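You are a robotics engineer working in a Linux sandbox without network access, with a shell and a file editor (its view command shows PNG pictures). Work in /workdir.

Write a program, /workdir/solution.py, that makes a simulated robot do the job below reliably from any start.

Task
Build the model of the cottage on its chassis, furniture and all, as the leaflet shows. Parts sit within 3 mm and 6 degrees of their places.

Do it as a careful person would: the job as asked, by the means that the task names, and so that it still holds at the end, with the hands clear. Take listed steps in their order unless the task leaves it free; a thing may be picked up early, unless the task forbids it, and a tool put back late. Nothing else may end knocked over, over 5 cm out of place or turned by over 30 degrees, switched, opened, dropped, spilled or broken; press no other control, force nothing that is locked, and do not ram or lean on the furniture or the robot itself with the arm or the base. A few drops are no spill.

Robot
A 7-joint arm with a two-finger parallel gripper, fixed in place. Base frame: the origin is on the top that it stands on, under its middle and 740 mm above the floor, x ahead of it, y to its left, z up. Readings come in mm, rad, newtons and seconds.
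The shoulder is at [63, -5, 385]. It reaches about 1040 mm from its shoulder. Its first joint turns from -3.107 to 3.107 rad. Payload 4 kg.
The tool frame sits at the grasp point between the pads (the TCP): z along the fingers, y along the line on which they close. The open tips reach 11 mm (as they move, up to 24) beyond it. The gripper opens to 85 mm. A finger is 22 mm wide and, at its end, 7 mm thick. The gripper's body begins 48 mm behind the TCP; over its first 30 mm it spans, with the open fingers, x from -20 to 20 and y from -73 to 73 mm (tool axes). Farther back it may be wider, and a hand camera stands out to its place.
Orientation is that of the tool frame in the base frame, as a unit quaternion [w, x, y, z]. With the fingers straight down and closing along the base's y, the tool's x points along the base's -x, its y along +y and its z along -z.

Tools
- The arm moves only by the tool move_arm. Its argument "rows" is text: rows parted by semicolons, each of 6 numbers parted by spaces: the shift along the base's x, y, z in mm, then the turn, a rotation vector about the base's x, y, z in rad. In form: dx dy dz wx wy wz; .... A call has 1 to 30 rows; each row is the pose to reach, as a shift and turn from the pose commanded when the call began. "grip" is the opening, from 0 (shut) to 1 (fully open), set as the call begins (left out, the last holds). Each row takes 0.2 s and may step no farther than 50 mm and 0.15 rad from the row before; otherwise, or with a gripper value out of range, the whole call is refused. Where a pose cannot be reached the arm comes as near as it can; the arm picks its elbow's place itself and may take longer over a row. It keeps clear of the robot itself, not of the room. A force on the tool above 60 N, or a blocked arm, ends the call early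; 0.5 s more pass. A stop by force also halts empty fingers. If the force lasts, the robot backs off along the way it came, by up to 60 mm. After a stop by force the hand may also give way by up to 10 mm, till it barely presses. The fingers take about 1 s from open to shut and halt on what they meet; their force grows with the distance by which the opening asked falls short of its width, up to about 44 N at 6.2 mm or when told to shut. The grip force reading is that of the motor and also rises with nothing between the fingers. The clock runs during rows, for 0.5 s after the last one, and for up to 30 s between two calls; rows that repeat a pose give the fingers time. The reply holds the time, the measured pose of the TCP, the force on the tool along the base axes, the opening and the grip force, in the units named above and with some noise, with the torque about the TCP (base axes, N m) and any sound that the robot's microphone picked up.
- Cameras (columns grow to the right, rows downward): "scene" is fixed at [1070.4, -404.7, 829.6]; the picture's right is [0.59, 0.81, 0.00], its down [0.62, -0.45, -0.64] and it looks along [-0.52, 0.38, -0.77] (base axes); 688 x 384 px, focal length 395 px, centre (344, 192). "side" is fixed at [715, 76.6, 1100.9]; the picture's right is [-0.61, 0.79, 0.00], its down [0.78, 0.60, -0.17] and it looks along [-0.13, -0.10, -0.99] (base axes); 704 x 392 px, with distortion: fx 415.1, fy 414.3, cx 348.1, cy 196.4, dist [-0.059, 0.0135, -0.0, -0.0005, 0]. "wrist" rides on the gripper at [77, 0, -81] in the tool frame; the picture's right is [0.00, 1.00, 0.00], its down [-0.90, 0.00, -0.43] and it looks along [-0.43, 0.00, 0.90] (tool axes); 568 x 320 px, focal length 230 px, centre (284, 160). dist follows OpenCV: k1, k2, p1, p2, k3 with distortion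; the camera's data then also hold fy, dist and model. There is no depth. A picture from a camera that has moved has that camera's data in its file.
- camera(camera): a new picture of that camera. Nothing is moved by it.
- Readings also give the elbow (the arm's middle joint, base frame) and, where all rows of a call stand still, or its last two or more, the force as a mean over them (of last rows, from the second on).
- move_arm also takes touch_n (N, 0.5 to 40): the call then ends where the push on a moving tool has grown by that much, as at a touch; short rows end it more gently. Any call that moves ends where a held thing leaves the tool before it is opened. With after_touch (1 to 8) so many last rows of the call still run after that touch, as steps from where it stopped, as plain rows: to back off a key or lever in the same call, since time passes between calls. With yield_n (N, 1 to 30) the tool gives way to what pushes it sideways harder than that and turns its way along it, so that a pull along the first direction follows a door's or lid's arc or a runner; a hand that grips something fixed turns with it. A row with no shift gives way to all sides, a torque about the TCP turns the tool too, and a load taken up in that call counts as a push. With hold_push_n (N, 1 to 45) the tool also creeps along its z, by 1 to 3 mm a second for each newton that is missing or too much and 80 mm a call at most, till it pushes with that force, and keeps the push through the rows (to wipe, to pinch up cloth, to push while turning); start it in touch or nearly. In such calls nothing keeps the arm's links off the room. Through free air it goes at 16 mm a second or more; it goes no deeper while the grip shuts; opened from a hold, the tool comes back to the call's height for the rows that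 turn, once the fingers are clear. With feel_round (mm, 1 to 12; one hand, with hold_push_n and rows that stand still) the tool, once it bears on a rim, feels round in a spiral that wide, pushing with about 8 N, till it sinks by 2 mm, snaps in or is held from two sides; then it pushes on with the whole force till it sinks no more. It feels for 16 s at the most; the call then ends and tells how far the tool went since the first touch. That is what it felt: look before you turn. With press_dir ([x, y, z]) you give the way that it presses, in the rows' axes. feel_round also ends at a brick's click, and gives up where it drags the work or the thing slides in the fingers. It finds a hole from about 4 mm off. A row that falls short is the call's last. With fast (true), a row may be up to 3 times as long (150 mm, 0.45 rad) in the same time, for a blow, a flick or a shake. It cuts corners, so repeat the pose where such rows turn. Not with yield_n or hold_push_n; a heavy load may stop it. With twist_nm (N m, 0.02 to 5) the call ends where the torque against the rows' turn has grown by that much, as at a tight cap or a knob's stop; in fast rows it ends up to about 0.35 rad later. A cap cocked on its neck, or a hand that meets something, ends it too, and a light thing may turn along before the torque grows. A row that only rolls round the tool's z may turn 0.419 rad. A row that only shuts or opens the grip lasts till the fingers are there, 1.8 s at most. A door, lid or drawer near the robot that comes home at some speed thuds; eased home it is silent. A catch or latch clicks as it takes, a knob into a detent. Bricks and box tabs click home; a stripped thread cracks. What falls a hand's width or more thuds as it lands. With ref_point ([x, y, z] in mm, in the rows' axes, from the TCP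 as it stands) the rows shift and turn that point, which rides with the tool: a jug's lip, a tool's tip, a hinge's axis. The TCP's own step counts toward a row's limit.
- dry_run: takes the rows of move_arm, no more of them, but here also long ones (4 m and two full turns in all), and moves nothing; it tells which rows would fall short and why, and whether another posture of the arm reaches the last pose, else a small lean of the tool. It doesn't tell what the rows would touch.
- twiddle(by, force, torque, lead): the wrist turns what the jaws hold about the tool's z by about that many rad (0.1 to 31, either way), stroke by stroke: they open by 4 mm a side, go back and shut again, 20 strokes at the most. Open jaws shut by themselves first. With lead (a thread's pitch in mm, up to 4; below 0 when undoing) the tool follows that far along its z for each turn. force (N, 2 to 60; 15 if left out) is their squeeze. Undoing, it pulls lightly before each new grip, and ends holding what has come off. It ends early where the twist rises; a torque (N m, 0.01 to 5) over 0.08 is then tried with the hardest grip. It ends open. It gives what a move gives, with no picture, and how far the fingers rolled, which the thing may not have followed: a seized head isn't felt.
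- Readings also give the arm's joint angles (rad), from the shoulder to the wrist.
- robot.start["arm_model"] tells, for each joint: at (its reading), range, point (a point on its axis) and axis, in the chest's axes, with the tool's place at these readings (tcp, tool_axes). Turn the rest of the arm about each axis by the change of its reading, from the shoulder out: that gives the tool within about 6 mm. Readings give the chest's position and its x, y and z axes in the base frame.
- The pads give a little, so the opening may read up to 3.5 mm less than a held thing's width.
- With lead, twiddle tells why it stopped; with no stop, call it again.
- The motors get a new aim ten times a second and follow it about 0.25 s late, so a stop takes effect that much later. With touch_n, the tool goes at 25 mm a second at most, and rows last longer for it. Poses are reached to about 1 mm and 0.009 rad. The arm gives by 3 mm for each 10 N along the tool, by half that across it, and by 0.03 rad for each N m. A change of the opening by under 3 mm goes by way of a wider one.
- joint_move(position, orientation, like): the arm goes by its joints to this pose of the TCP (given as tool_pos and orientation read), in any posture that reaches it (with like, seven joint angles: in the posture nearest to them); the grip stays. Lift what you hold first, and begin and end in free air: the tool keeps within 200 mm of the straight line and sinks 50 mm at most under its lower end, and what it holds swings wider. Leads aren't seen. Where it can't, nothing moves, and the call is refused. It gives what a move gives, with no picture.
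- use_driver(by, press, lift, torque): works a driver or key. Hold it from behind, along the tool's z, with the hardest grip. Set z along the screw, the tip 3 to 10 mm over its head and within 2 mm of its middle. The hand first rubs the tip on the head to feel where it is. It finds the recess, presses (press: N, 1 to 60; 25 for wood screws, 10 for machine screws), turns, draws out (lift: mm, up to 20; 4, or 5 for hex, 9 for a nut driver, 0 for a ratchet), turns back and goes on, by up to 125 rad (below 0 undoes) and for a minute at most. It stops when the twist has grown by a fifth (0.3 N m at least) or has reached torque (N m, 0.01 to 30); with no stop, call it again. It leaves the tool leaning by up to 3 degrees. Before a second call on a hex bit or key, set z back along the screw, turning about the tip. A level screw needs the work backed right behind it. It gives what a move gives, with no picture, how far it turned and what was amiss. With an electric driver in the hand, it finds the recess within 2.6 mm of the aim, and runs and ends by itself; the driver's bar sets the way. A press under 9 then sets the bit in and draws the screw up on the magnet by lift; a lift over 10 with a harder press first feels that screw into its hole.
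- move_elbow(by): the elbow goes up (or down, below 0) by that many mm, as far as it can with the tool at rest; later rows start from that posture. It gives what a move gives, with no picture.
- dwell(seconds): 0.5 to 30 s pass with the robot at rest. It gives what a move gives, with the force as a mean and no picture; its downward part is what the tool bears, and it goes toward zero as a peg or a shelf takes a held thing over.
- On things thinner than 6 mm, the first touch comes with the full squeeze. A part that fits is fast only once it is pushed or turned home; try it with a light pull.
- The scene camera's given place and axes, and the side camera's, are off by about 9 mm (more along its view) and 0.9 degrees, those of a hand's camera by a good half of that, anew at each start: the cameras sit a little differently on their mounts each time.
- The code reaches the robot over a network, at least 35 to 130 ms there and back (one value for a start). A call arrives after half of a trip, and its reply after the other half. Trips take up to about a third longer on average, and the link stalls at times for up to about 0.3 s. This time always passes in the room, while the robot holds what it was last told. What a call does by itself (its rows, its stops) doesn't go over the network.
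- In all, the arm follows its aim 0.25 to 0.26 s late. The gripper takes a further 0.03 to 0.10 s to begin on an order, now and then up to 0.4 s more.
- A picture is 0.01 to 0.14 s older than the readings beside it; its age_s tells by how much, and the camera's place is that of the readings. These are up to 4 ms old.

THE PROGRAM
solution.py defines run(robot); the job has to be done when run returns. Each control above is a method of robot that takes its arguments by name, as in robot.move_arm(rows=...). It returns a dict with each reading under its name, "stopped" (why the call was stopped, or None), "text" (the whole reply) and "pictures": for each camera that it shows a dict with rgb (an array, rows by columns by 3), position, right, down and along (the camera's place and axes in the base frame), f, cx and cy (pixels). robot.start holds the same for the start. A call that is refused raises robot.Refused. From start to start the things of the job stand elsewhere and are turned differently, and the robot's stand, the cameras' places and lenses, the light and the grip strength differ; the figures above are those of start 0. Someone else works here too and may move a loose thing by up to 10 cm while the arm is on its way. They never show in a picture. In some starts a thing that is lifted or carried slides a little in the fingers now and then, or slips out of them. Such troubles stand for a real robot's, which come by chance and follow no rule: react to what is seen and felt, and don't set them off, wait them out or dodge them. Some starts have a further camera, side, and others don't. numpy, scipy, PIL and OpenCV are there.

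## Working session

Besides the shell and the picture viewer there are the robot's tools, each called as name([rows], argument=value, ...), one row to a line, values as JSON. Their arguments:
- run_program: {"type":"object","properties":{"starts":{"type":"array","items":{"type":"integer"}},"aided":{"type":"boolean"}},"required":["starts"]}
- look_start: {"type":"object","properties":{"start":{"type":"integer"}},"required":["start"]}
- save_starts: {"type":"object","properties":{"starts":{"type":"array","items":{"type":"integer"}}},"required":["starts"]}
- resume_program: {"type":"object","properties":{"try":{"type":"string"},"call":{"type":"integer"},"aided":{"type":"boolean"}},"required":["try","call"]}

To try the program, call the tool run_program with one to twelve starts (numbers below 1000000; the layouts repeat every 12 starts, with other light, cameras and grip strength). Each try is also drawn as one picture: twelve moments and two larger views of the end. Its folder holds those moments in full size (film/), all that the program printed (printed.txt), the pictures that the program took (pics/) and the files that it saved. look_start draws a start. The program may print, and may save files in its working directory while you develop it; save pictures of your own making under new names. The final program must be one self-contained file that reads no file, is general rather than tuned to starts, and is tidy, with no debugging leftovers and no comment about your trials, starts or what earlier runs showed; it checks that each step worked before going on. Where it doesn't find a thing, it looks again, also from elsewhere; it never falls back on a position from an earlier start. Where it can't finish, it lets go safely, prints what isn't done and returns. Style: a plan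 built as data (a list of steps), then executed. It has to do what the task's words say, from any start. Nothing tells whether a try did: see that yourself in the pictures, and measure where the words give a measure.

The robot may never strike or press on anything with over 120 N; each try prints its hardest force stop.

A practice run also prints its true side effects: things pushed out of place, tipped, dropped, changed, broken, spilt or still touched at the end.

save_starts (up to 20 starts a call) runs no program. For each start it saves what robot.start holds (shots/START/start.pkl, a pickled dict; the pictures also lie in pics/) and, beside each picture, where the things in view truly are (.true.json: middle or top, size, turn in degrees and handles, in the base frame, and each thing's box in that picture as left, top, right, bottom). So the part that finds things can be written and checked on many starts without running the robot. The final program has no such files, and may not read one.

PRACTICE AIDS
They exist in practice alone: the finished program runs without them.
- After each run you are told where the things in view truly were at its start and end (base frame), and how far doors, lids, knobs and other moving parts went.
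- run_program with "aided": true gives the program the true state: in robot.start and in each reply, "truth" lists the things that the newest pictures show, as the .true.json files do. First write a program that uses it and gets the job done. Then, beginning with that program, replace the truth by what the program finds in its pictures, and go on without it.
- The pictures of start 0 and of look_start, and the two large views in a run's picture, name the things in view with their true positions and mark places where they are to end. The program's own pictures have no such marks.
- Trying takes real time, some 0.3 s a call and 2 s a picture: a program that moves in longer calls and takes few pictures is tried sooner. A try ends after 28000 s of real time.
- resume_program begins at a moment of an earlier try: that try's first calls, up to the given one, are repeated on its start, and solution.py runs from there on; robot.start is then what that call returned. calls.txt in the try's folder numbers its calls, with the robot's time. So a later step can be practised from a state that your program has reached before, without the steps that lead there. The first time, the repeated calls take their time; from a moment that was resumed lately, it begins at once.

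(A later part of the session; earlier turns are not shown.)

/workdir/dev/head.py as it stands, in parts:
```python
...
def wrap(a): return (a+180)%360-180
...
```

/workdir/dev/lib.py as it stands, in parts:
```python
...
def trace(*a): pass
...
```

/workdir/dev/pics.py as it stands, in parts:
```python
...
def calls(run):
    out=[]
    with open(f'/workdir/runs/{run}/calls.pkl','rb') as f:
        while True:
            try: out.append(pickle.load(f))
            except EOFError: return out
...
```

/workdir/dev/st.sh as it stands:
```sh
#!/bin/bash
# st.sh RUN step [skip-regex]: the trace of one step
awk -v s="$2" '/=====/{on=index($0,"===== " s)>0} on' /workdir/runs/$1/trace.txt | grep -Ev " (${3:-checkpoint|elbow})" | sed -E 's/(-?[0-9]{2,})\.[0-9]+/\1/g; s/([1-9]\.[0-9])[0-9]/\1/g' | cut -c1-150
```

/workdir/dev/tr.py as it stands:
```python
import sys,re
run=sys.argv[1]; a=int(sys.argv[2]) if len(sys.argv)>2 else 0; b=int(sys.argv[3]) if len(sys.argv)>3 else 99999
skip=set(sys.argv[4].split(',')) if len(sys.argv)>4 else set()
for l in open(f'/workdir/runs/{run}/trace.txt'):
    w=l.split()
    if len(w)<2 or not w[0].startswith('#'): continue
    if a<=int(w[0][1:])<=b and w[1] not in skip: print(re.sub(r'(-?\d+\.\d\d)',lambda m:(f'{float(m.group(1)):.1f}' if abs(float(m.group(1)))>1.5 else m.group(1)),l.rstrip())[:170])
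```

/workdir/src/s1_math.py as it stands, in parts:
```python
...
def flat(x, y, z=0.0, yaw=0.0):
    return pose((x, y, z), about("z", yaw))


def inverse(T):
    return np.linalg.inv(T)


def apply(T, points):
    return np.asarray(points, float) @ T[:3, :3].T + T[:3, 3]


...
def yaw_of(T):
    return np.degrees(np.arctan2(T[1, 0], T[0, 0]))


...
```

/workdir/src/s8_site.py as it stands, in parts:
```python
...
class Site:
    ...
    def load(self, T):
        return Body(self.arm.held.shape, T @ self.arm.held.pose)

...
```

```bash
cd /workdir; cat > dev/hist.py <<'E'
exec(open('/workdir/dev/lib.py').read())
d='/workdir/runs/'+sys.argv[1]; names=sys.argv[2].split(','); a=int(sys.argv[3])
l=[l for l in open(d+'/trace.txt') if ' calibrated ' in l][0]; import re
v=np.array(re.findall(r'\[([-\d. ]+)\]',l)[0].split(),float); H=flat(*v,float(l.split(']')[1].split()[0]))
f=open(d+'/calls.pkl','rb'); last={}; k=-1
while True:
    try: n,kw,r=pickle.load(f); k+=1
    except Exception: break
    for t in r.get('truth') or []:
        if t['name'] in names and k>=a:
            s=(tuple(t['centre']),t['yaw'],t['tilt'])
            if last.get(t['name'])!=s: print(k,t['name'],apply(inverse(H),np.array(t['centre'],float)).round(1),round(wrap(t['yaw']-yaw_of(H)),1),t['tilt']); last[t['name']]=s
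E
python dev/hist.py 028_start192 "model chassis,notched wall,outset window,main roof,long wall" 280; python dev/tr.py 028_start192 440 610 checkpoint,elbow,best,fallen,locate | cut -c1-130; python dev/hist.py 028_start203 "model chassis,notched wall,outset window,main roof,long wall" 440
```

```text
280 model chassis [14.6 -7.6 23. ] 0.0 0
280 long wall [ 0.  47.8 75. ] -180.0 0
280 notched wall [  0.5 -47.7  75. ] 0.0 0
280 outset window [ 209.4 -158.7   19. ] -180.0 0
280 main roof [305.4  42.6  27. ] 7.0 0
463 outset window [ 144.2 -164.7   19. ] -170.0 0
499 outset window [ 143.5 -164.    19. ] -169.0 0
500 outset window [ 143.5 -164.    33. ] -169.0 0
501 outset window [ 13.9 -52.9 151. ] 0.0 0
503 outset window [ 13.9 -52.9 157. ] 0.0 0
504 outset window [ 14.6 -52.2 145. ] 0.0 0
506 outset window [ 14.6 -52.2 143. ] 0.0 0
507 notched wall [ -0.9 -47.7  75. ] 0.0 0
507 outset window [ 14.6 -52.2  95. ] 0.0 0
508 notched wall [ -0.2 -48.4  75. ] 0.0 0
508 outset window [ 13.9 -52.9  95. ] 0.0 0
509 notched wall [ -0.9 -47.7  75. ] 0.0 0
509 outset window [ 14.6 -53.6  95. ] 0.0 1
547 main roof [306.1  41.9  71. ] 7.0 0
548 main roof [307.5  41.9  27. ] 7.0 0
587 main roof [306.8  42.6  27. ] 7.0 0
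588 main roof [286.  21.  72.] 7.0 0
589 main roof [101.7 -87.6 192. ] 2.0 0
590 main roof [   1.9 -129.7  187. ] 0.0 0
592 main roof [  0.6  -0.3 186. ] 0.0 0
593 main roof [ -0.1  -1.  154. ] 0.0 0
595 main roof [ -0.1  -1.  151. ] 0.0 0
596 main roof [ -0.1   0.4 151. ] 0.0 0
597 main roof [  1.3   0.4 135. ] 0.0 0
598 outset window [ 14.6 -53.6  95. ] 0.0 2
598 main roof [  0.6  -0.3 135. ] 0.0 0
599 outset window [ 14.6 -53.6  95. ] 0.0 1
599 main roof [  1.3   0.4 135. ] 0.0 0
619 outset window [ 14.6 -53.6  95. ] 0.0 2
642 main roof [  0.6  -0.3 135. ] 0.0 0
643 long wall [ 0.  47.8 75. ] -180.0 1
643 notched wall [ -0.2 -49.8  75. ] 0.0 3
643 outset window [ 14.5 -56.4  95. ] 0.0 5
643 main roof [  2.   -1.7 135. ] 0.0 0
#443 grip [0.22 0.00 0.25 0.10 -0.05 -0.10] 9.9 10
#446 slide 1.06 1.26 [-1.13 2.2 -14.3] 3.4 true [0.30 -1.20 -0.90 -0.20 0.00]
#446 sight chassis 0.74 453 0.00 [-0.43 0.05 0.00 0.00 0.00 -0.11]
#449 slide 0.73 0.84 [5.2 -4.1 0.84] 5.6 true [0.40 -0.40 -0.70 -0.10 0.00]
#449 sight chassis 0.63 383 0.00 [0.00 0.11 0.00 0.00 0.00 0.10]
#452 down [0.90 0.04 10.9 0.05 0.04 0.16] True
#453 push [-0.04 0.93 1.36 1.37 1.7 -0.24] stopped in row 4: it sank and bears again, or is held from two sides; the commanded pos
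#457 sight chassis 0.70 487 0.00 [-0.01 0.02 0.00 0.00 0.00 -0.08]
#459 sits [0.76 0.74 0.47] 51 [0.53 -0.27 -0.89 -0.55 -0.55 0.04] True 2 true [-0.20 0.40 0.00 0.00 0.00]
#459 ===== window 835.5 47.8
#459 plan 0.00 0.00 23.3 0.00 [0.00 0.00 15.0] place 1.00
#462 sight window 0.63 78 0.00 [0.50 -0.04 0.00 0.00 0.00 -0.00]
#467 grip [0.04 -0.26 -0.09 -0.21 0.08 0.23] 0.00 23.3
#471 sight window 0.04 73 0.00 [2.9 0.24 0.00 0.00 0.00 1.6]
#492 TROUBLE the fingers did not close on it
#492 plan 0.00 0.00 23.3 0.00 [0.00 0.00 15.0] place 1.00
#495 sight window 0.66 79 0.00 [0.09 -0.17 0.00 0.00 0.00 -0.08]
#499 grip [0.47 -0.19 -0.49 -0.11 0.03 -0.09] 23.5 23.3
#502 slide 0.62 1.7 [-0.22 -0.18 -5.5] 0.03 true [0.50 -0.30 -5.9 0.30 0.00]
#502 SLID [0.01 0.00 -5.5 0.00 0.00 -0.00]
#502 sight chassis 0.67 395 0.00 [0.02 0.69 0.00 0.00 0.00 0.09]
#505 slide 1.8 1.8 [-0.22 -0.16 0.06] 0.05 true [0.40 -0.40 0.00 -0.20 0.00]
#505 sight chassis 0.69 386 0.00 [-0.11 -0.03 0.00 0.00 0.00 -0.05]
#507 down [-0.17 -0.44 0.11 0.11 0.08 0.21] True
#508 push [-0.44 -0.63 -0.09 0.13 0.33 0.21]
#512 sight chassis 0.65 534 0.00 [0.18 -0.25 0.00 0.00 0.00 0.01]
#516 sits [0.89 0.89 0.29] 146 [-0.20 -0.24 -0.03 1.38 -0.12 0.28] True 2 true [-0.40 -1.00 0.20 -0.00 1.00]
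#516 ===== porch roof 923.6 49.9
#516 plan 0.00 0.00 55 0.00 [0.00 0.00 15.0] place 1.00
#519 sight porch roof 0.58 112 0.00 [-0.17 1.36 0.00 0.00 0.00 0.52]
#523 grip [-0.11 -0.46 -0.80 0.36 0.02 -0.00] 55.2 55
#526 slide 2.1 2.1 [-1.16 -1.02 0.42] 0.50 true -
#526 sight chassis 0.70 419 0.00 [0.24 0.13 0.00 0.00 0.00 -0.00]
#529 slide 1.9 1.9 [-1.01 -0.90 0.58] 0.48 true -
#529 sight chassis 0.64 382 0.00 [0.21 -0.05 0.00 0.00 0.00 -0.02]
#531 down [0.64 1.10 0.40 0.19 -0.09 0.28] True
#532 push [0.79 1.38 0.10 0.19 -0.09 0.28]
#536 sight chassis 0.70 625 0.00 [-0.25 -0.35 0.00 0.00 0.00 0.01]
#538 sits [0.60 0.61 0.60] 193 [0.20 1.17 1.7 0.27 0.25 0.24] True 2 true -
#538 ===== main roof 957.8 50.7
#538 plan 25.0 25.0 44 0.00 [30.0 0.00 45.0] place 1.00
#541 sight main roof 0.56 217 0.00 [-0.42 0.34 0.00 0.00 0.00 -0.21]
#546 grip [0.02 0.48 -0.59 -0.15 -0.08 0.01] 43.4 44
#548 INJECTED 6
#548 TROUBLE it slipped from the fingers
#548 FALLEN [256.2 56.1 96.5]
#577 FOUND [220.1 61.6 27.0] 0.21 [-0.09 0.09 -0.38 0.18 -0.11 0.05] true [-0.10 0.40 0.00 0.30 0.00]
#577 plan 25.0 25.0 44 0.00 [30.0 0.00 45.0] place 1.00
#582 sight main roof 0.57 216 0.00 [-0.37 0.66 0.00 -0.00 -0.00 -0.17]
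#587 grip [-0.11 0.15 0.34 0.03 -0.02 0.02] 43.3 44
#591 slide 1.31 1.31 [-0.21 -0.31 2.6] 1.7 true [-0.70 0.20 0.10 -0.10 0.00]
#591 sight chassis 0.66 334 0.00 [-0.44 0.25 0.00 0.00 0.00 0.12]
#594 slide 1.24 1.24 [-0.26 -0.26 2.5] 1.7 true [-0.60 0.90 0.50 -0.10 0.00]
#594 sight chassis 0.30 13 0.00 [-0.02 -1.5 0.00 0.00 0.00 -0.00]
#597 down [0.50 0.18 0.50 0.10 0.00 0.02] True
#598 push [0.22 0.19 0.50 0.10 0.00 0.02]
#602 sight chassis 0.52 290 0.00 [0.87 0.43 0.00 0.00 0.00 -0.28]
#604 sits [0.66 0.65 0.50 0.44 0.46] 351 [0.14 -0.62 1.42 -0.86 -0.25 0.17] True 2 true [0.80 -0.30 0.90 0.20 0.00]
#604 ===== steps 1086.0 74.3
#604 plan 15.0 15.0 28 0.00 [0.00 0.00 15.0] place 1.00
#607 sight steps 0.80 93 0.00 [0.26 0.68 0.00 0.00 0.00 1.11]
440 model chassis [14.9 -8.  23. ] 0.1 0
440 long wall [-0.2 48.  75. ] -179.9 0
440 notched wall [ -0. -48.  75.] 0.1 0
440 outset window [142.7 121.2  19. ] 118.1 0
440 main roof [308.8  66.5  27. ] -9.9 0
469 outset window [141.7 121.2  19. ] 118.1 0
470 outset window [142.7 121.2  35. ] 118.1 0
471 outset window [ 16. -52. 157.] 0.1 0
472 outset window [ 16. -52. 158.] 0.1 0
474 outset window [ 16. -52. 145.] 0.1 0
476 outset window [ 16. -52. 142.] 0.1 0
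477 outset window [ 15. -52. 143.] 0.1 0
478 outset window [ 16. -52.  95.] 0.1 0
479 notched wall [ -0. -49.  75.] 0.1 1
479 outset window [ 15. -53.  95.] 0.1 0
480 notched wall [ -0. -48.  75.] 0.1 0
480 outset window [ 16. -54.  95.] 0.1 2
523 main roof [308.8  65.5  42. ] -9.9 0
525 main roof [308.8  67.5 136. ] -9.9 0
526 main roof [262.9  38.4 191. ] -7.9 0
527 main roof [184.9 -10.7 191. ] -5.9 0
528 main roof [108.  -59.8 191. ] -2.9 0
529 main roof [  31.1 -110.   181. ] -0.9 0
530 main roof [   1.1 -128.   186. ] 0.1 0
531 main roof [   0.1 -130.   187. ] 0.1 0
532 main roof [   0.1 -131.   187. ] 0.1 0
533 main roof [ -0.1  -0.  188. ] 0.1 0
534 main roof [  0.9  -1.  155. ] 0.1 0
536 main roof [  0.9  -1.  152. ] 0.1 0
537 main roof [ -0.1  -1.  151. ] 0.1 0
538 notched wall [ -0. -48.  75.] 0.1 1
538 main roof [ -0.1  -2.  135. ] 0.1 0
539 notched wall [ -0. -49.  75.] 0.1 1
539 main roof [ -1.1  -2.  135. ] 0.1 0
540 notched wall [ -0. -48.  75.] 0.1 1
588 notched wall [ -0. -49.  75.] 0.1 2
588 outset window [ 16. -55.  95.] 0.1 4
588 main roof [  0.9  -2.  135. ] 0.1 0
589 main roof [  0.9  -3.  135. ] 0.1 0
```

```bash
cd /workdir; for s in 192 203; do dev/st.sh 028_start$s chimney; done | cut -c1-130; for r in runs/028_* runs/024_*; do echo -n "${r: -3} "; dev/st.sh ${r:5} chimney | grep -E " (plan|down|push) " | sed -E 's/^#[0-9]+ //; s/(plan [0-9.]+ [0-9.]+).*/\1/' | cut -c1-48 | tr '\n' ' '; echo; done
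```

```text
#626 ===== chimney 1125 74
#626 plan 25 25 17 0.00 [0.00 0.00 15] place 1.0
#629 sight chimney 0.68 20 0.00 [-0.68 -0.34 0.00 0.00 0.00 0.71]
#633 grip [0.43 0.04 0.44 0.25 0.11 -0.02] 16 17
#636 slide 1.3 1.3 [-0.09 0.12 -3.8] 0.40 true -
#636 sight chassis 0.60 183 0.00 [0.46 1.0 0.00 0.00 0.00 -0.44]
#639 slide 1.4 1.4 [-0.13 0.04 -3.8] 0.35 true -
#639 sight chassis 0.53 113 0.00 [-0.08 0.10 0.00 0.00 0.00 0.07]
#642 down [0.71 -0.42 3.2 -0.26 -0.06 -0.19] True
#643 push [1.8 1.5 3.0 0.22 0.02 -0.22] chest axes: [[1.0, 0.0, 0.0001], [0.0, 1.0, 0.0], [-0.0001, 0.0, 1.0]]
#647 sight chassis 0.54 193 0.00 [-0.01 -2.2 0.00 0.00 0.00 0.75]
#651 sits [0.76 0.58 0.50] 63 [0.18 0.03 0.01 -0.39 -0.09 -0.16] True 2 true -
#652 END 0 1180 75
#571 ===== chimney 1021 52
#571 plan 0.00 0.00 17 0.00 [0.00 0.00 15] place 1.0
#574 sight chimney 0.60 41 0.00 [-0.07 -0.06 0.00 0.00 0.00 -1.2]
#579 grip [0.09 -0.20 -0.23 0.10 0.06 -0.22] 16 17
#582 slide 1.7 1.7 [-2.3 -0.19 -1.8] 0.99 true -
#582 sight chassis 0.51 448 0.00 [-0.45 -0.98 0.00 0.00 0.00 0.10]
#585 slide 1.7 1.7 [-0.53 -0.28 0.88] 0.10 true -
#585 sight chassis 0.54 377 0.00 [-0.05 0.51 0.00 0.00 0.00 0.03]
#587 down [-0.20 -0.22 11 0.06 -0.11 -0.05] True
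#588 push [-0.63 3.6 1.0 0.51 -0.34 0.07] stopped in row 4: it sank and bears again, or is held from two sides; the commanded pose
#592 sight chassis 0.45 447 0.00 [-0.06 -1.3 0.00 0.00 0.00 0.39]
#594 sits [0.56 0.61 0.38] 77 [-1.1 0.09 0.95 -0.30 -0.49 0.40] True 2 true -
#595 END 0 1061 53
192 plan 25 25 down [0.71 -0.42 3.2 -0.26 -0.06 -0.19] True push [1.8 1.5 3.0 0.22 0.02 -0.22] chest axes: [ 
193 plan 5.0 5.0 down [0.02 -0.21 0.80 0.10 -0.04 -0.14] True push [0.39 0.46 0.60 0.06 -0.14 -0.03]  
194 
195 plan 0.00 0.00 down [-0.22 0.48 10 -0.26 -0.08 0.17] True push [0.82 -1.2 0.50 0.07 -0.41 0.00] stopped in 
196 plan 0.00 0.00 down [-0.23 0.32 1.0 -0.23 0.01 -0.05] True push [0.61 0.92 0.80 -0.01 -0.12 -0.05]  
197 plan 0.00 0.00 down [0.72 -0.07 0.50 -0.12 0.01 0.01] True push [1.2 0.30 0.20 0.11 0.01 0.01]  
198 plan 0.00 0.00 down [-0.15 0.26 1.2 0.13 -0.10 -0.16] True push [0.62 0.44 0.90 0.07 -0.20 -0.16]  
199 plan 0.00 0.00 down [-0.37 0.18 0.90 0.00 -0.11 0.07] True push [0.02 -0.93 0.50 -0.34 0.02 0.07]  
200 plan 0.00 0.00 down [0.71 -0.27 0.80 -0.16 -0.23 -0.09] True push [1.2 0.24 0.60 -0.16 -0.23 -0.09]  
201 plan 0.00 0.00 down [0.36 0.57 1.2 0.09 0.19 0.04] True push [0.85 0.71 0.90 0.17 -0.05 0.04]  
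202 plan 0.00 0.00 down [-0.60 0.82 1.2 0.11 0.00 0.19] True push [-0.18 0.45 1.0 -0.00 -0.00 0.19]  
203 plan 0.00 0.00 down [-0.20 -0.22 11 0.06 -0.11 -0.05] True push [-0.63 3.6 1.0 0.51 -0.34 0.07] stopped in  
180 
181 plan 5.0 5.0 down [-0.39 0.03 0.80 0.04 0.11 0.05] True push [-0.17 0.24 0.70 0.04 0.11 0.05]  
182 plan 0.00 0.00 down [-0.16 0.65 0.90 -0.08 -0.31 0.06] True push [0.88 0.86 0.70 -0.02 -0.47 0.16]  
183 plan 0.00 0.00 down [-0.20 1.0 11 0.07 -0.16 0.06] True push [1.4 -0.01 0.90 -0.17 -0.24 0.06] stopped i 
184 
185 plan 0.00 0.00 down [0.24 0.45 11 0.00 0.10 0.16] True push [-0.29 0.11 1.9 0.34 -0.13 0.05] stopped in 
186 plan 0.00 0.00 down [-0.40 -0.17 10 0.14 0.15 0.16] True push [-0.73 0.58 0.40 0.07 -0.46 -0.19] chest ax 
187 plan 0.00 0.00 down [-0.60 1.0 0.80 0.11 -0.12 0.21] True push [0.12 0.27 0.50 -0.01 -0.11 0.21]  
188 plan 0.00 0.00 down [-0.37 -0.66 1.8 -0.08 -0.11 -0.16] True push [-2.1 0.31 1.4 -0.08 -0.11 -0.33] chest axe 
189 plan 0.00 0.00 down [-0.16 -0.20 1.2 0.00 -0.06 -0.17] True push [0.25 -0.01 0.90 0.00 -0.06 -0.17]  
190 plan 0.00 0.00 down [0.29 -0.16 0.90 -0.01 0.00 0.10] True push [0.72 -0.71 0.70 -0.24 -0.00 0.10]  
191 plan 0.00 0.00 down [0.92 0.72 10 -0.11 0.23 -0.03] True push [0.67 0.40 0.80 -0.00 -0.11 -0.03] stopped  
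```

```bash
cd /workdir; cat > dev/rim.py <<'E'
import sys,re,glob,collections
import numpy as np
def vecs(l): return [np.array(x.split(),float) for x in re.findall(r'\[([-\d. ]+)\]',l)]
C=collections.defaultdict(list)
for d in sorted(glob.glob(f'/workdir/runs/{sys.argv[1]}_*')):
    for l in open(d+'/trace.txt'):
        w=l.split()
        if len(w)<2: continue
        if w[1]=='=====': step=' '.join(w[2:-2]); first=True
        if w[1]=='TROUBLE': first=False
        if w[1]=='down' and first: C[step].append(vecs(l)[0][2])
for k,v in C.items(): print(k,len(v),[round(x,1) for x in v if x>1.8])
E
python dev/rim.py "02[348]"
```

```text
sofa 28 [np.float64(9.7), np.float64(8.7), np.float64(9.3), np.float64(8.9), np.float64(2.4), np.float64(8.7), np.float64(8.7), np.float64(9.2), np.float64(9.3), np.float64(9.0), np.float64(9.2), np.float64(8.9)]
kitchen 32 [np.float64(10.0), np.float64(8.4), np.float64(9.2), np.float64(9.2), np.float64(9.3), np.float64(8.4), np.float64(8.4), np.float64(9.3), np.float64(9.1), np.float64(8.8)]
entrance wall 28 [np.float64(8.5), np.float64(8.2), np.float64(10.9), np.float64(11.2), np.float64(11.7), np.float64(9.0), np.float64(8.3), np.float64(8.6), np.float64(8.6), np.float64(7.9)]
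partition 30 [np.float64(7.9), np.float64(7.9), np.float64(8.3), np.float64(8.5), np.float64(13.2), np.float64(7.9), np.float64(8.1), np.float64(7.7), np.float64(8.4), np.float64(8.6), np.float64(9.4)]
notched wall 24 [np.float64(7.8), np.float64(9.5), np.float64(7.8), np.float64(8.0), np.float64(8.1), np.float64(7.3), np.float64(8.4), np.float64(7.8), np.float64(5.7), np.float64(7.6)]
long wall 24 [np.float64(9.4), np.float64(8.7), np.float64(8.3), np.float64(3.2), np.float64(7.2), np.float64(9.1), np.float64(8.1), np.float64(8.6), np.float64(7.4), np.float64(7.8)]
railing 25 [np.float64(8.2), np.float64(8.6), np.float64(9.1), np.float64(8.8), np.float64(8.3), np.float64(8.4), np.float64(8.2), np.float64(8.4), np.float64(8.1), np.float64(8.4), np.float64(4.2), np.float64(9.6), np.float64(8.7), np.float64(8.4), np.float64(8.8), np.float64(7.9), np.float64(8.1)]
post 2 29 [np.float64(9.3), np.float64(8.8), np.float64(8.9), np.float64(8.7), np.float64(8.4), np.float64(9.4), np.float64(9.1), np.float64(8.5), np.float64(8.7), np.float64(8.9), np.float64(8.9)]
post 3 29 [np.float64(8.8), np.float64(8.6), np.float64(8.7), np.float64(9.3), np.float64(8.7), np.float64(10.0), np.float64(8.6), np.float64(8.9), np.float64(8.9), np.float64(8.9), np.float64(8.8), np.float64(9.1), np.float64(8.9), np.float64(8.8), np.float64(8.8), np.float64(9.1), np.float64(8.7)]
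post 4 31 [np.float64(8.5), np.float64(9.4), np.float64(1.9), np.float64(8.9), np.float64(8.6), np.float64(2.8), np.float64(8.5), np.float64(8.7), np.float64(8.5), np.float64(10.9), np.float64(9.0), np.float64(9.8), np.float64(8.6)]
window 28 [np.float64(36.2), np.float64(36.2)]
porch roof 31 []
main roof 29 [np.float64(2.4), np.float64(6.1), np.float64(10.4)]
steps 27 [np.float64(5.9), np.float64(5.2), np.float64(6.0), np.float64(5.9), np.float64(5.9), np.float64(6.3), np.float64(5.3), np.float64(5.7), np.float64(5.6), np.float64(6.4), np.float64(3.8)]
chimney 30 [np.float64(9.9), np.float64(10.1), np.float64(10.1), np.float64(9.7), np.float64(8.5), np.float64(11.2), np.float64(11.5), np.float64(10.0), np.float64(10.8), np.float64(3.3), np.float64(10.8), np.float64(11.1)]
bed 32 [np.float64(9.0), np.float64(8.0), np.float64(8.9), np.float64(8.7), np.float64(8.7), np.float64(8.8), np.float64(9.6)]
end wall 31 [np.float64(13.9), np.float64(21.8), np.float64(8.2), np.float64(7.8), np.float64(8.1), np.float64(8.4), np.float64(2.4), np.float64(8.1), np.float64(4.4)]
post 1 28 [np.float64(8.9), np.float64(8.5), np.float64(8.8), np.float64(9.2), np.float64(8.8), np.float64(9.0), np.float64(8.8), np.float64(8.7), np.float64(8.7), np.float64(9.0), np.float64(9.0), np.float64(8.3)]
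```

```bash
cd /workdir && ls && wc -l src/* && cat src/s9_builder.py
```

```text
bak
dev
pics
runs
shots
solution.py
src
start0
trace.txt
    90 src/s1_math.py
   173 src/s2_shapes.py
   165 src/s3_kit.py
   201 src/s4_vision.py
   243 src/s5_search.py
   192 src/s5b_fallen.py
   166 src/s6_arm.py
   409 src/s7_plans.py
   332 src/s8_site.py
   340 src/s9_builder.py
  2311 total

# ---------------------------------------------------------------- building

DOWNWARD = [0, 0, -1]
ATTEMPTS = 22
ROUNDS = 3


def seated(body, goal):
    """Whether a part is at its goal pose: down all round, and neither aside nor askew."""
    rise = (apply(body.pose, body.shape.corners) - apply(goal, body.shape.corners))[:, 2]
    aside = np.linalg.norm((body.middle - apply(goal, body.shape.middle))[:2])
    return rise.mean() < 2 and rise.max() < 3.5 and aside < 2.7 and gap(body.pose, goal)[1] < 5


class Builder(Site):
    """Carries out the steps of the plan."""

    def __init__(self, robot):
        super().__init__(robot)
        self.misses = []

    def owner(self, name):
        """The name of the thing that a part stands in, or its own."""
        return next((key for key, thing in self.things.items() if name in thing.riders), name)

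    def part(self, name):
        thing = self.things[self.owner(name)]
        return thing.rider(name) if name in thing.riders else thing.whole()

    def goals(self, step):
        return [Body(step.kind.shape, T) for T in twins(self.house.pose @ flat(*step.place), step.kind.symmetry)]

    def planner(self, step, part):
        return Planner(self.arm, step.kind, part, self.goals(step), self.bodies(step.name), self.table, self.misses)

    def in_place(self, step):
        """Whether a loose part turns out to sit in its place; then it counts as built in."""
        for goal in self.goals(step):
            if seated(self.part(step.name), goal.pose):
                del self.things[step.name]
                self.house.riders[step.name] = Body(goal.shape, inverse(self.house.pose) @ goal.pose)
                return True
        return False

    def approach(self, step):
        """Hover over the part as it is now seen; gives the carry planned for it, or None if there is no hold to be had."""
        for _ in range(4):
            before = self.part(step.name)
            carry = self.planner(step, before).plan()
            if not carry:
                return None
            trace("plan", lean_of(carry.hold.grasp(before)), lean_of(carry.goal @ carry.hold.tool), carry.hold.width, carry.hold.skew, carry.lift[-1], carry.to, carry.goal[2, 2])  # dev
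            self.arm.set_fingers(carry.hold.wide)
            self.travel(backed(carry.hold.grasp(before), HOVER))
            if not self.sight(self.owner(step.name), self.look()):
                self.relocate(self.owner(step.name))
                if max(gap(self.part(step.name).pose, before.pose)) < 4:
                    self.travel(backed(carry.hold.grasp(before), HOVER))
            if max(gap(self.part(step.name).pose, before.pose)) < 4:
                return carry
        raise Trouble("it does not stay where it is seen")

    def lose(self, step, last):
        """Strike a part from the things whose place is known."""
        owner, self.arm.lost = self.owner(step.name), last
        if owner == step.name:
            del self.things[owner]
        else:
            del self.things[owner].riders[step.name]
            self.things[owner].symmetry = 1

    def take(self, step, carry):
        """Grip the part and lift it free."""
        arm, hold, owner, part = self.arm, carry.hold, self.owner(step.name), self.part(step.name)
        grasp = hold.grasp(part)
        for T in (backed(grasp, 28), grasp):
            if not arm.go(T, touch_n=8):
                break
            arm.settle()
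        if gap(arm.now, grasp)[0] < 4:
            arm.set_fingers(0)
        trace("grip", six(arm.now, grasp), arm.opening, hold.width)  # dev
        if abs(arm.opening - hold.width) > 3.5:
            arm.set_fingers(hold.wide)
            arm.go(backed(arm.aim, HOVER), step=15)
            self.relocate(owner)
            if max(gap(self.part(step.name).pose, part.pose)) < 2.5:
                self.misses.append(grasp)
                if len(self.misses) % 2 == 0:
                    self.lose(step, part.pose)
            raise Trouble("the fingers did not close on it")
        self.hold, arm.held_width = hold, arm.opening
        arm.held = Body(part.shape, hold.centred(inverse(arm.now) @ hold.aligned(part)))
        self.lose(step, part.pose)
        first, *later = [shifted(arm.aim, by) for by in carry.lift]
        if not arm.follow(line(arm.aim, first, 5) + through(first, *later)):
            raise Trouble("it does not come free")

    def tool_for(self, T, rise=0.0, shift=(0, 0, 0)):
        """The tool pose that puts the held part at a pose, or above and beside it (along the chassis' axes)."""
        return shifted(raised(T, rise), self.house.pose[:3, :3] @ shift) @ inverse(self.arm.held.pose)

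    def height_over(self, T):
        return self.load(self.arm.now).pose[2, 3] - T[2, 3]

    def let_go(self):
        arm = self.arm
        arm.held = None
        arm.follow([arm.aim] * 2, opening=self.hold.loose)
        arm.go(backed(arm.aim, HOVER), step=15)
        arm.settle(8)

    def put_down(self, step, stop):
        """Stand the held part on the table; where it touches early, a light push sets it level."""
        arm = self.arm
        self.travel(self.tool_for(stop, 45))
        self.look()
        arm.settle()
        arm.follow(line(arm.aim, self.tool_for(stop, 14), 8) + line(self.tool_for(stop, 14), self.tool_for(stop, -4), 2), touch_n=4)
        trace("put", six(self.load(arm.now).pose, stop), bool(arm.reply["stopped"]))  # dev
        if self.height_over(stop) > 20:
            arm.go(raised(arm.aim, 40))
            raise Trouble("something is in the way on the table")
        if self.height_over(stop) > 2 and stop[2, 2] > 0.99:
            arm.follow([arm.aim] * 4, hold_push_n=10, press_dir=DOWNWARD)
            trace("put pressed", six(self.load(arm.now).pose, stop))  # dev
        self.things[step.name] = Thing(step.kind.shape, stop, step.kind.symmetry)
        self.let_go()

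    def set_aside(self, step):
        """Stand the held part on the table, so that it can be looked at and taken afresh."""
        stop = self.planner(step, self.load(self.arm.now)).stop_for(self.hold)
        if stop is None:
            raise Trouble("there is no room to put it down")
        self.put_down(step, stop)
        self.lose(step, stop)

    def line_up(self, step, place):
        """Bring the held part to just above its place, by sight of both."""
        arm, house, shape = self.arm, self.house, step.kind.shape
        low = step.depth + 12
        high = max(house.whole().shape.high[2] + 24 - Body(shape, place).bounds[0][2], low + 5)
        for _ in range(3):
            before = house.pose
            self.travel(self.tool_for(house.pose @ place, high, np.add(step.aside, step.peek)))
            if not self.sight("chassis", self.look()):
                self.relocate("chassis")
                if not self.planner(step, self.load(arm.now)).room_to_leave(Body(shape, house.pose @ place), self.hold):
                    raise Trouble("this hold no longer suits its place")
                if max(gap(house.pose, before)) > 3:
                    continue
                self.travel(self.tool_for(house.pose @ place, high, step.aside))
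            over, near = [self.tool_for(house.pose @ place, rise, step.aside) for rise in (high, low)]
            arm.go(over)
            if arm.go(near, touch_n=8) and self.sight("chassis", self.look(), 0.2, 60):
                arm.go(self.tool_for(house.pose @ place, low - 2))
                arm.settle()
                return
            trace("TROUBLE no way down")  # dev
            arm.go(over, step=15)
        raise Trouble("the way down to its place is not clear")

    def seat(self, step, goal):
        """Lower the part into its place, and feel for that where it stops short; False if it stays on the rim."""
        arm = self.arm
        arm.follow(line(arm.aim, self.tool_for(goal, -2), 2), touch_n=4)
        first = self.height_over(goal)
        trace("down", six(self.load(arm.now).pose, goal), bool(arm.reply["stopped"]))  # dev
        arm.follow([arm.aim] * 4, hold_push_n=12, press_dir=DOWNWARD, **({"feel_round": 2.5} if first > 1.8 else {}))
        trace("push", six(self.load(arm.now).pose, goal), arm.reply["text"].split("\n")[-1][-130:] if first > 1.8 else "")  # dev
        last = self.height_over(goal)
        return last < step.depth - 4 or first - last > step.depth - 2

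    def inspect(self, step, place):
        """Look at the part that was let go, from above and from the side, and note whether it sits in its place."""
        shape, views = self.things.pop(step.name).shape, [self.look()]
        self.house.riders[step.name] = Body(shape, place)
        self.sight("chassis", views[0])
        goal, others = self.house.pose @ place, self.bodies(step.name)
        centre = goal @ pose(shape.middle)
        starts = [(0, 0), (5, 0), (step.depth, 0)] + ([(5, 4), (5, -4)] if shape.high[0] > 40 else [])
        starts = [raised(centre @ pose(rot=about("y", tilt)), rise) @ pose(-shape.middle) for rise, tilt in starts]
        for yaws, enough in (((90, 65, 115, 270, 245, 295), 0.45), ((30, 150, 210, 330), 0.3)):
            views += self.look_at(apply(centre, (0, 0, 0.6 * shape.middle[2])), 250, yaw_of(goal) + np.array(yaws), 20)
            fits = [fit(views, Body(shape, T), others, (1, 1, 3, 2, 3, 1.5), centre) for T in starts]
            best = max(fits, key=lambda found: found.share + 0.08 * seated(Body(shape, found.pose), goal))
            trace("sits", np.array([f.share for f in fits]), best.count, six(best.pose, goal), seated(Body(shape, best.pose), goal), len(views), "true", truth_off(Body(shape, goal), goal))  # dev
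            if best.share > enough * step.kind.clarity and seated(Body(shape, best.pose), goal):
                return
        self.lose(step, goal)
        if best.share > 0.7:
            self.things[step.name] = Thing(shape, best.pose, step.kind.symmetry)
        raise Trouble("it does not sit in its place")

    def insert(self, step, place):
        """Set the held part into a place on the chassis, and let go of it."""
        self.line_up(step, place)
        if not self.seat(step, self.house.pose @ place):
            self.arm.go(raised(self.arm.aim, 20), shifted(raised(self.arm.aim, 25), self.house.pose[:3, :3] @ step.aside), step=5)
            raise Trouble("it does not go into its place")
        self.things[step.name] = Thing(step.kind.shape, self.house.pose @ place, step.kind.symmetry)
        self.let_go()

    def draw(self, shove):
        """Feel for the top of a part, and draw it along with a light push on it."""
        arm, above = self.arm, raised(shove.start, 6)
        arm.follow(line(arm.aim, above, 4) + line(above, raised(shove.start, -4), 2), touch_n=3)
        trace("pressed", arm.now[:3, 3] - shove.start[:3, 3], bool(arm.reply["stopped"]))  # dev
        for aim in line(shove.start, shifted(shove.start, shove.shift), 25):
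            start = arm.aim
            free = arm.follow([start] * 2 + line(start, at_height(aim, start[2, 3]), 5), hold_push_n=6, press_dir=DOWNWARD)
            trace("dragged", arm.now[:3, 3] - shove.start[:3, 3], np.array(arm.reply["ft_force"]), arm.reply["stopped"])  # dev
            if not free or np.hypot(*arm.reply["ft_force"][:2]) > 12 or start[2, 3] - arm.now[2, 3] > 14:
                break

    def shove(self, step):
        """Slide a part that offers no hold into the open, with the shut fingers."""
        arm, part = self.arm, self.part(step.name)
        shove = self.planner(step, part).shove()
        if shove is None:
            keep_state(self, step.name, None)  # dev
            raise Stuck("there is no way to take hold of it")
        trace("shove", shove.bearing, shove.start[:3, 3], lean_of(shove.start), shove.shift)  # dev
        self.misses.append(flat(*part.middle[:2], 0, np.degrees(np.arctan2(*shove.shift[1::-1]))))
        arm.set_fingers(0)
        self.travel(backed(shove.start, HOVER))
        if arm.go(backed(shove.start, 15), touch_n=4):
            arm.settle()
            if shove.bearing:
                self.draw(shove)
            elif arm.go(shove.start, step=4, touch_n=4):
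                arm.go(shifted(shove.start, shove.shift), step=5, touch_n=8)
                trace("pushed", arm.now[:3, 3] - shove.start[:3, 3], arm.reply["stopped"])  # dev
        self.lose(step, shifted(part.pose, (arm.now - shove.start)[:3, 3] * (1, 1, 0)))
        arm.go(backed(arm.aim, 20), step=5)

    def move(self, step):
        """Bring the part one stage on: into its place, to a stop from which that is easier, or into the open."""
        carry = self.approach(step)
        if not carry:
            return self.shove(step)
        place = inverse(self.house.pose) @ carry.goal
        self.take(step, carry)
        if carry.to == "table":
            self.put_down(step, carry.goal)
        else:
            self.insert(step, place)
        if carry.to == "place":
            self.inspect(step, place)

    def recover(self, step):
        """Find a part that has slipped from the fingers; it may have fallen right into its place."""
        arm = self.arm
        trace("FALLEN", arm.now[:3, 3])  # dev
        arm.go(backed(arm.aim, 40), step=15)
        arm.go(arm.lifted(arm.aim, 200), step=20, opening=FULL_OPENING)
        self.find_fallen(step.name, Thing(step.kind.shape, arm.lost, step.kind.symmetry))

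    def carry_out(self, step):
        """Bring one part into its place, from whatever state the last attempt has left it in."""
        trace("=====", step.name, self.arm.reply["time_s"], time.process_time())  # dev
        self.misses = []
        for _ in range(ATTEMPTS):
            checkpoint(self, step)  # dev
            try:
                if self.arm.held:
                    self.set_aside(step)
                elif self.owner(step.name) not in self.things:
                    self.recover(step)
                elif not self.in_place(step):
                    self.move(step)
            except Stuck:
                raise
            except (Trouble, ValueError, self.arm.robot.Refused) as trouble:
                print(f"{step.name}: {trouble}; trying again")
                trace("TROUBLE", trouble)  # dev
                if not isinstance(trouble, Trouble): import traceback; trace("TROUBLE CRASH", traceback.format_exc()[-600:].replace("\n", "|"))  # dev
                if "nowhere" in str(trouble): return give_up(self, step)  # dev
            except Exception: import traceback; trace("TROUBLE CRASH", traceback.format_exc()[-600:].replace("\n", "|")); return give_up(self, step)  # dev
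            if self.owner(step.name) == "chassis":
                return
        return give_up(self, step)  # dev
        raise Trouble(f"the {step.name} would not go into its place")

    def take_stock(self):
        """Find the chassis, the leaflet and the parts; a search that is cut short is begun again."""
        for search_for in (self.find_chassis, self.find_leaflet, self.find_parts):
            for attempt in range(1, ROUNDS + 1):
                try:
                    search_for()
                    break
                except (Trouble, self.arm.robot.Refused) as trouble:
                    trace("TROUBLE", trouble)  # dev
                    if attempt == ROUNDS:
                        raise
                    print(f"{trouble}; looking again")

    def build(self, left):
        """Work off a list of steps; a part that is stuck waits for the others of its stage, and is then looked at anew."""
        put_off = collections.Counter()
        while left:
            step = left[0]
            if put_off[step.name]:
                self.lose(step, self.part(step.name).pose)
            try:
                self.carry_out(step)
            except Stuck as trouble:
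                trace("TROUBLE", trouble)  # dev
                put_off[step.name] += 1
                if put_off[step.name] == ROUNDS - 1: give_up(self, left.pop(0)); continue  # dev
                if put_off[step.name] == ROUNDS:
                    raise Trouble(f"{step.name}: {trouble}") from None
                left.insert(sum(other.stage == step.stage for other in left), step)
            left.pop(0)

    def withdraw(self):
        """Lower anything still held until it bears on something, let go of it, and raise the hand clear."""
        arm = self.arm
        with contextlib.suppress(Trouble):
            if arm.held:
                arm.go(raised(arm.aim, -self.load(arm.aim).bounds[0][2] - 3), step=10, touch_n=4)
                self.let_go()
        arm.go(arm.lifted(arm.aim, SAFE_HEIGHT))


def run(robot):
    global REC  # dev
    robot = REC = Recorder(robot)  # dev
    watchdog(95)  # dev
    builder, left = Builder(robot), list(PLAN)
    try:
        left = resume(builder) or left  # dev
        if RESUME: builder.find_chassis = builder.find_leaflet = builder.find_parts = lambda: None  # dev
        builder.take_stock()
        builder.build(left)
    except (Trouble, ValueError, robot.Refused) as trouble:
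        print(f"Stopped: {trouble}. Not in place: {', '.join(step.name for step in left)}.")
    builder.withdraw()
    trace("END", len(left), builder.arm.reply["time_s"], time.process_time())  # dev
```

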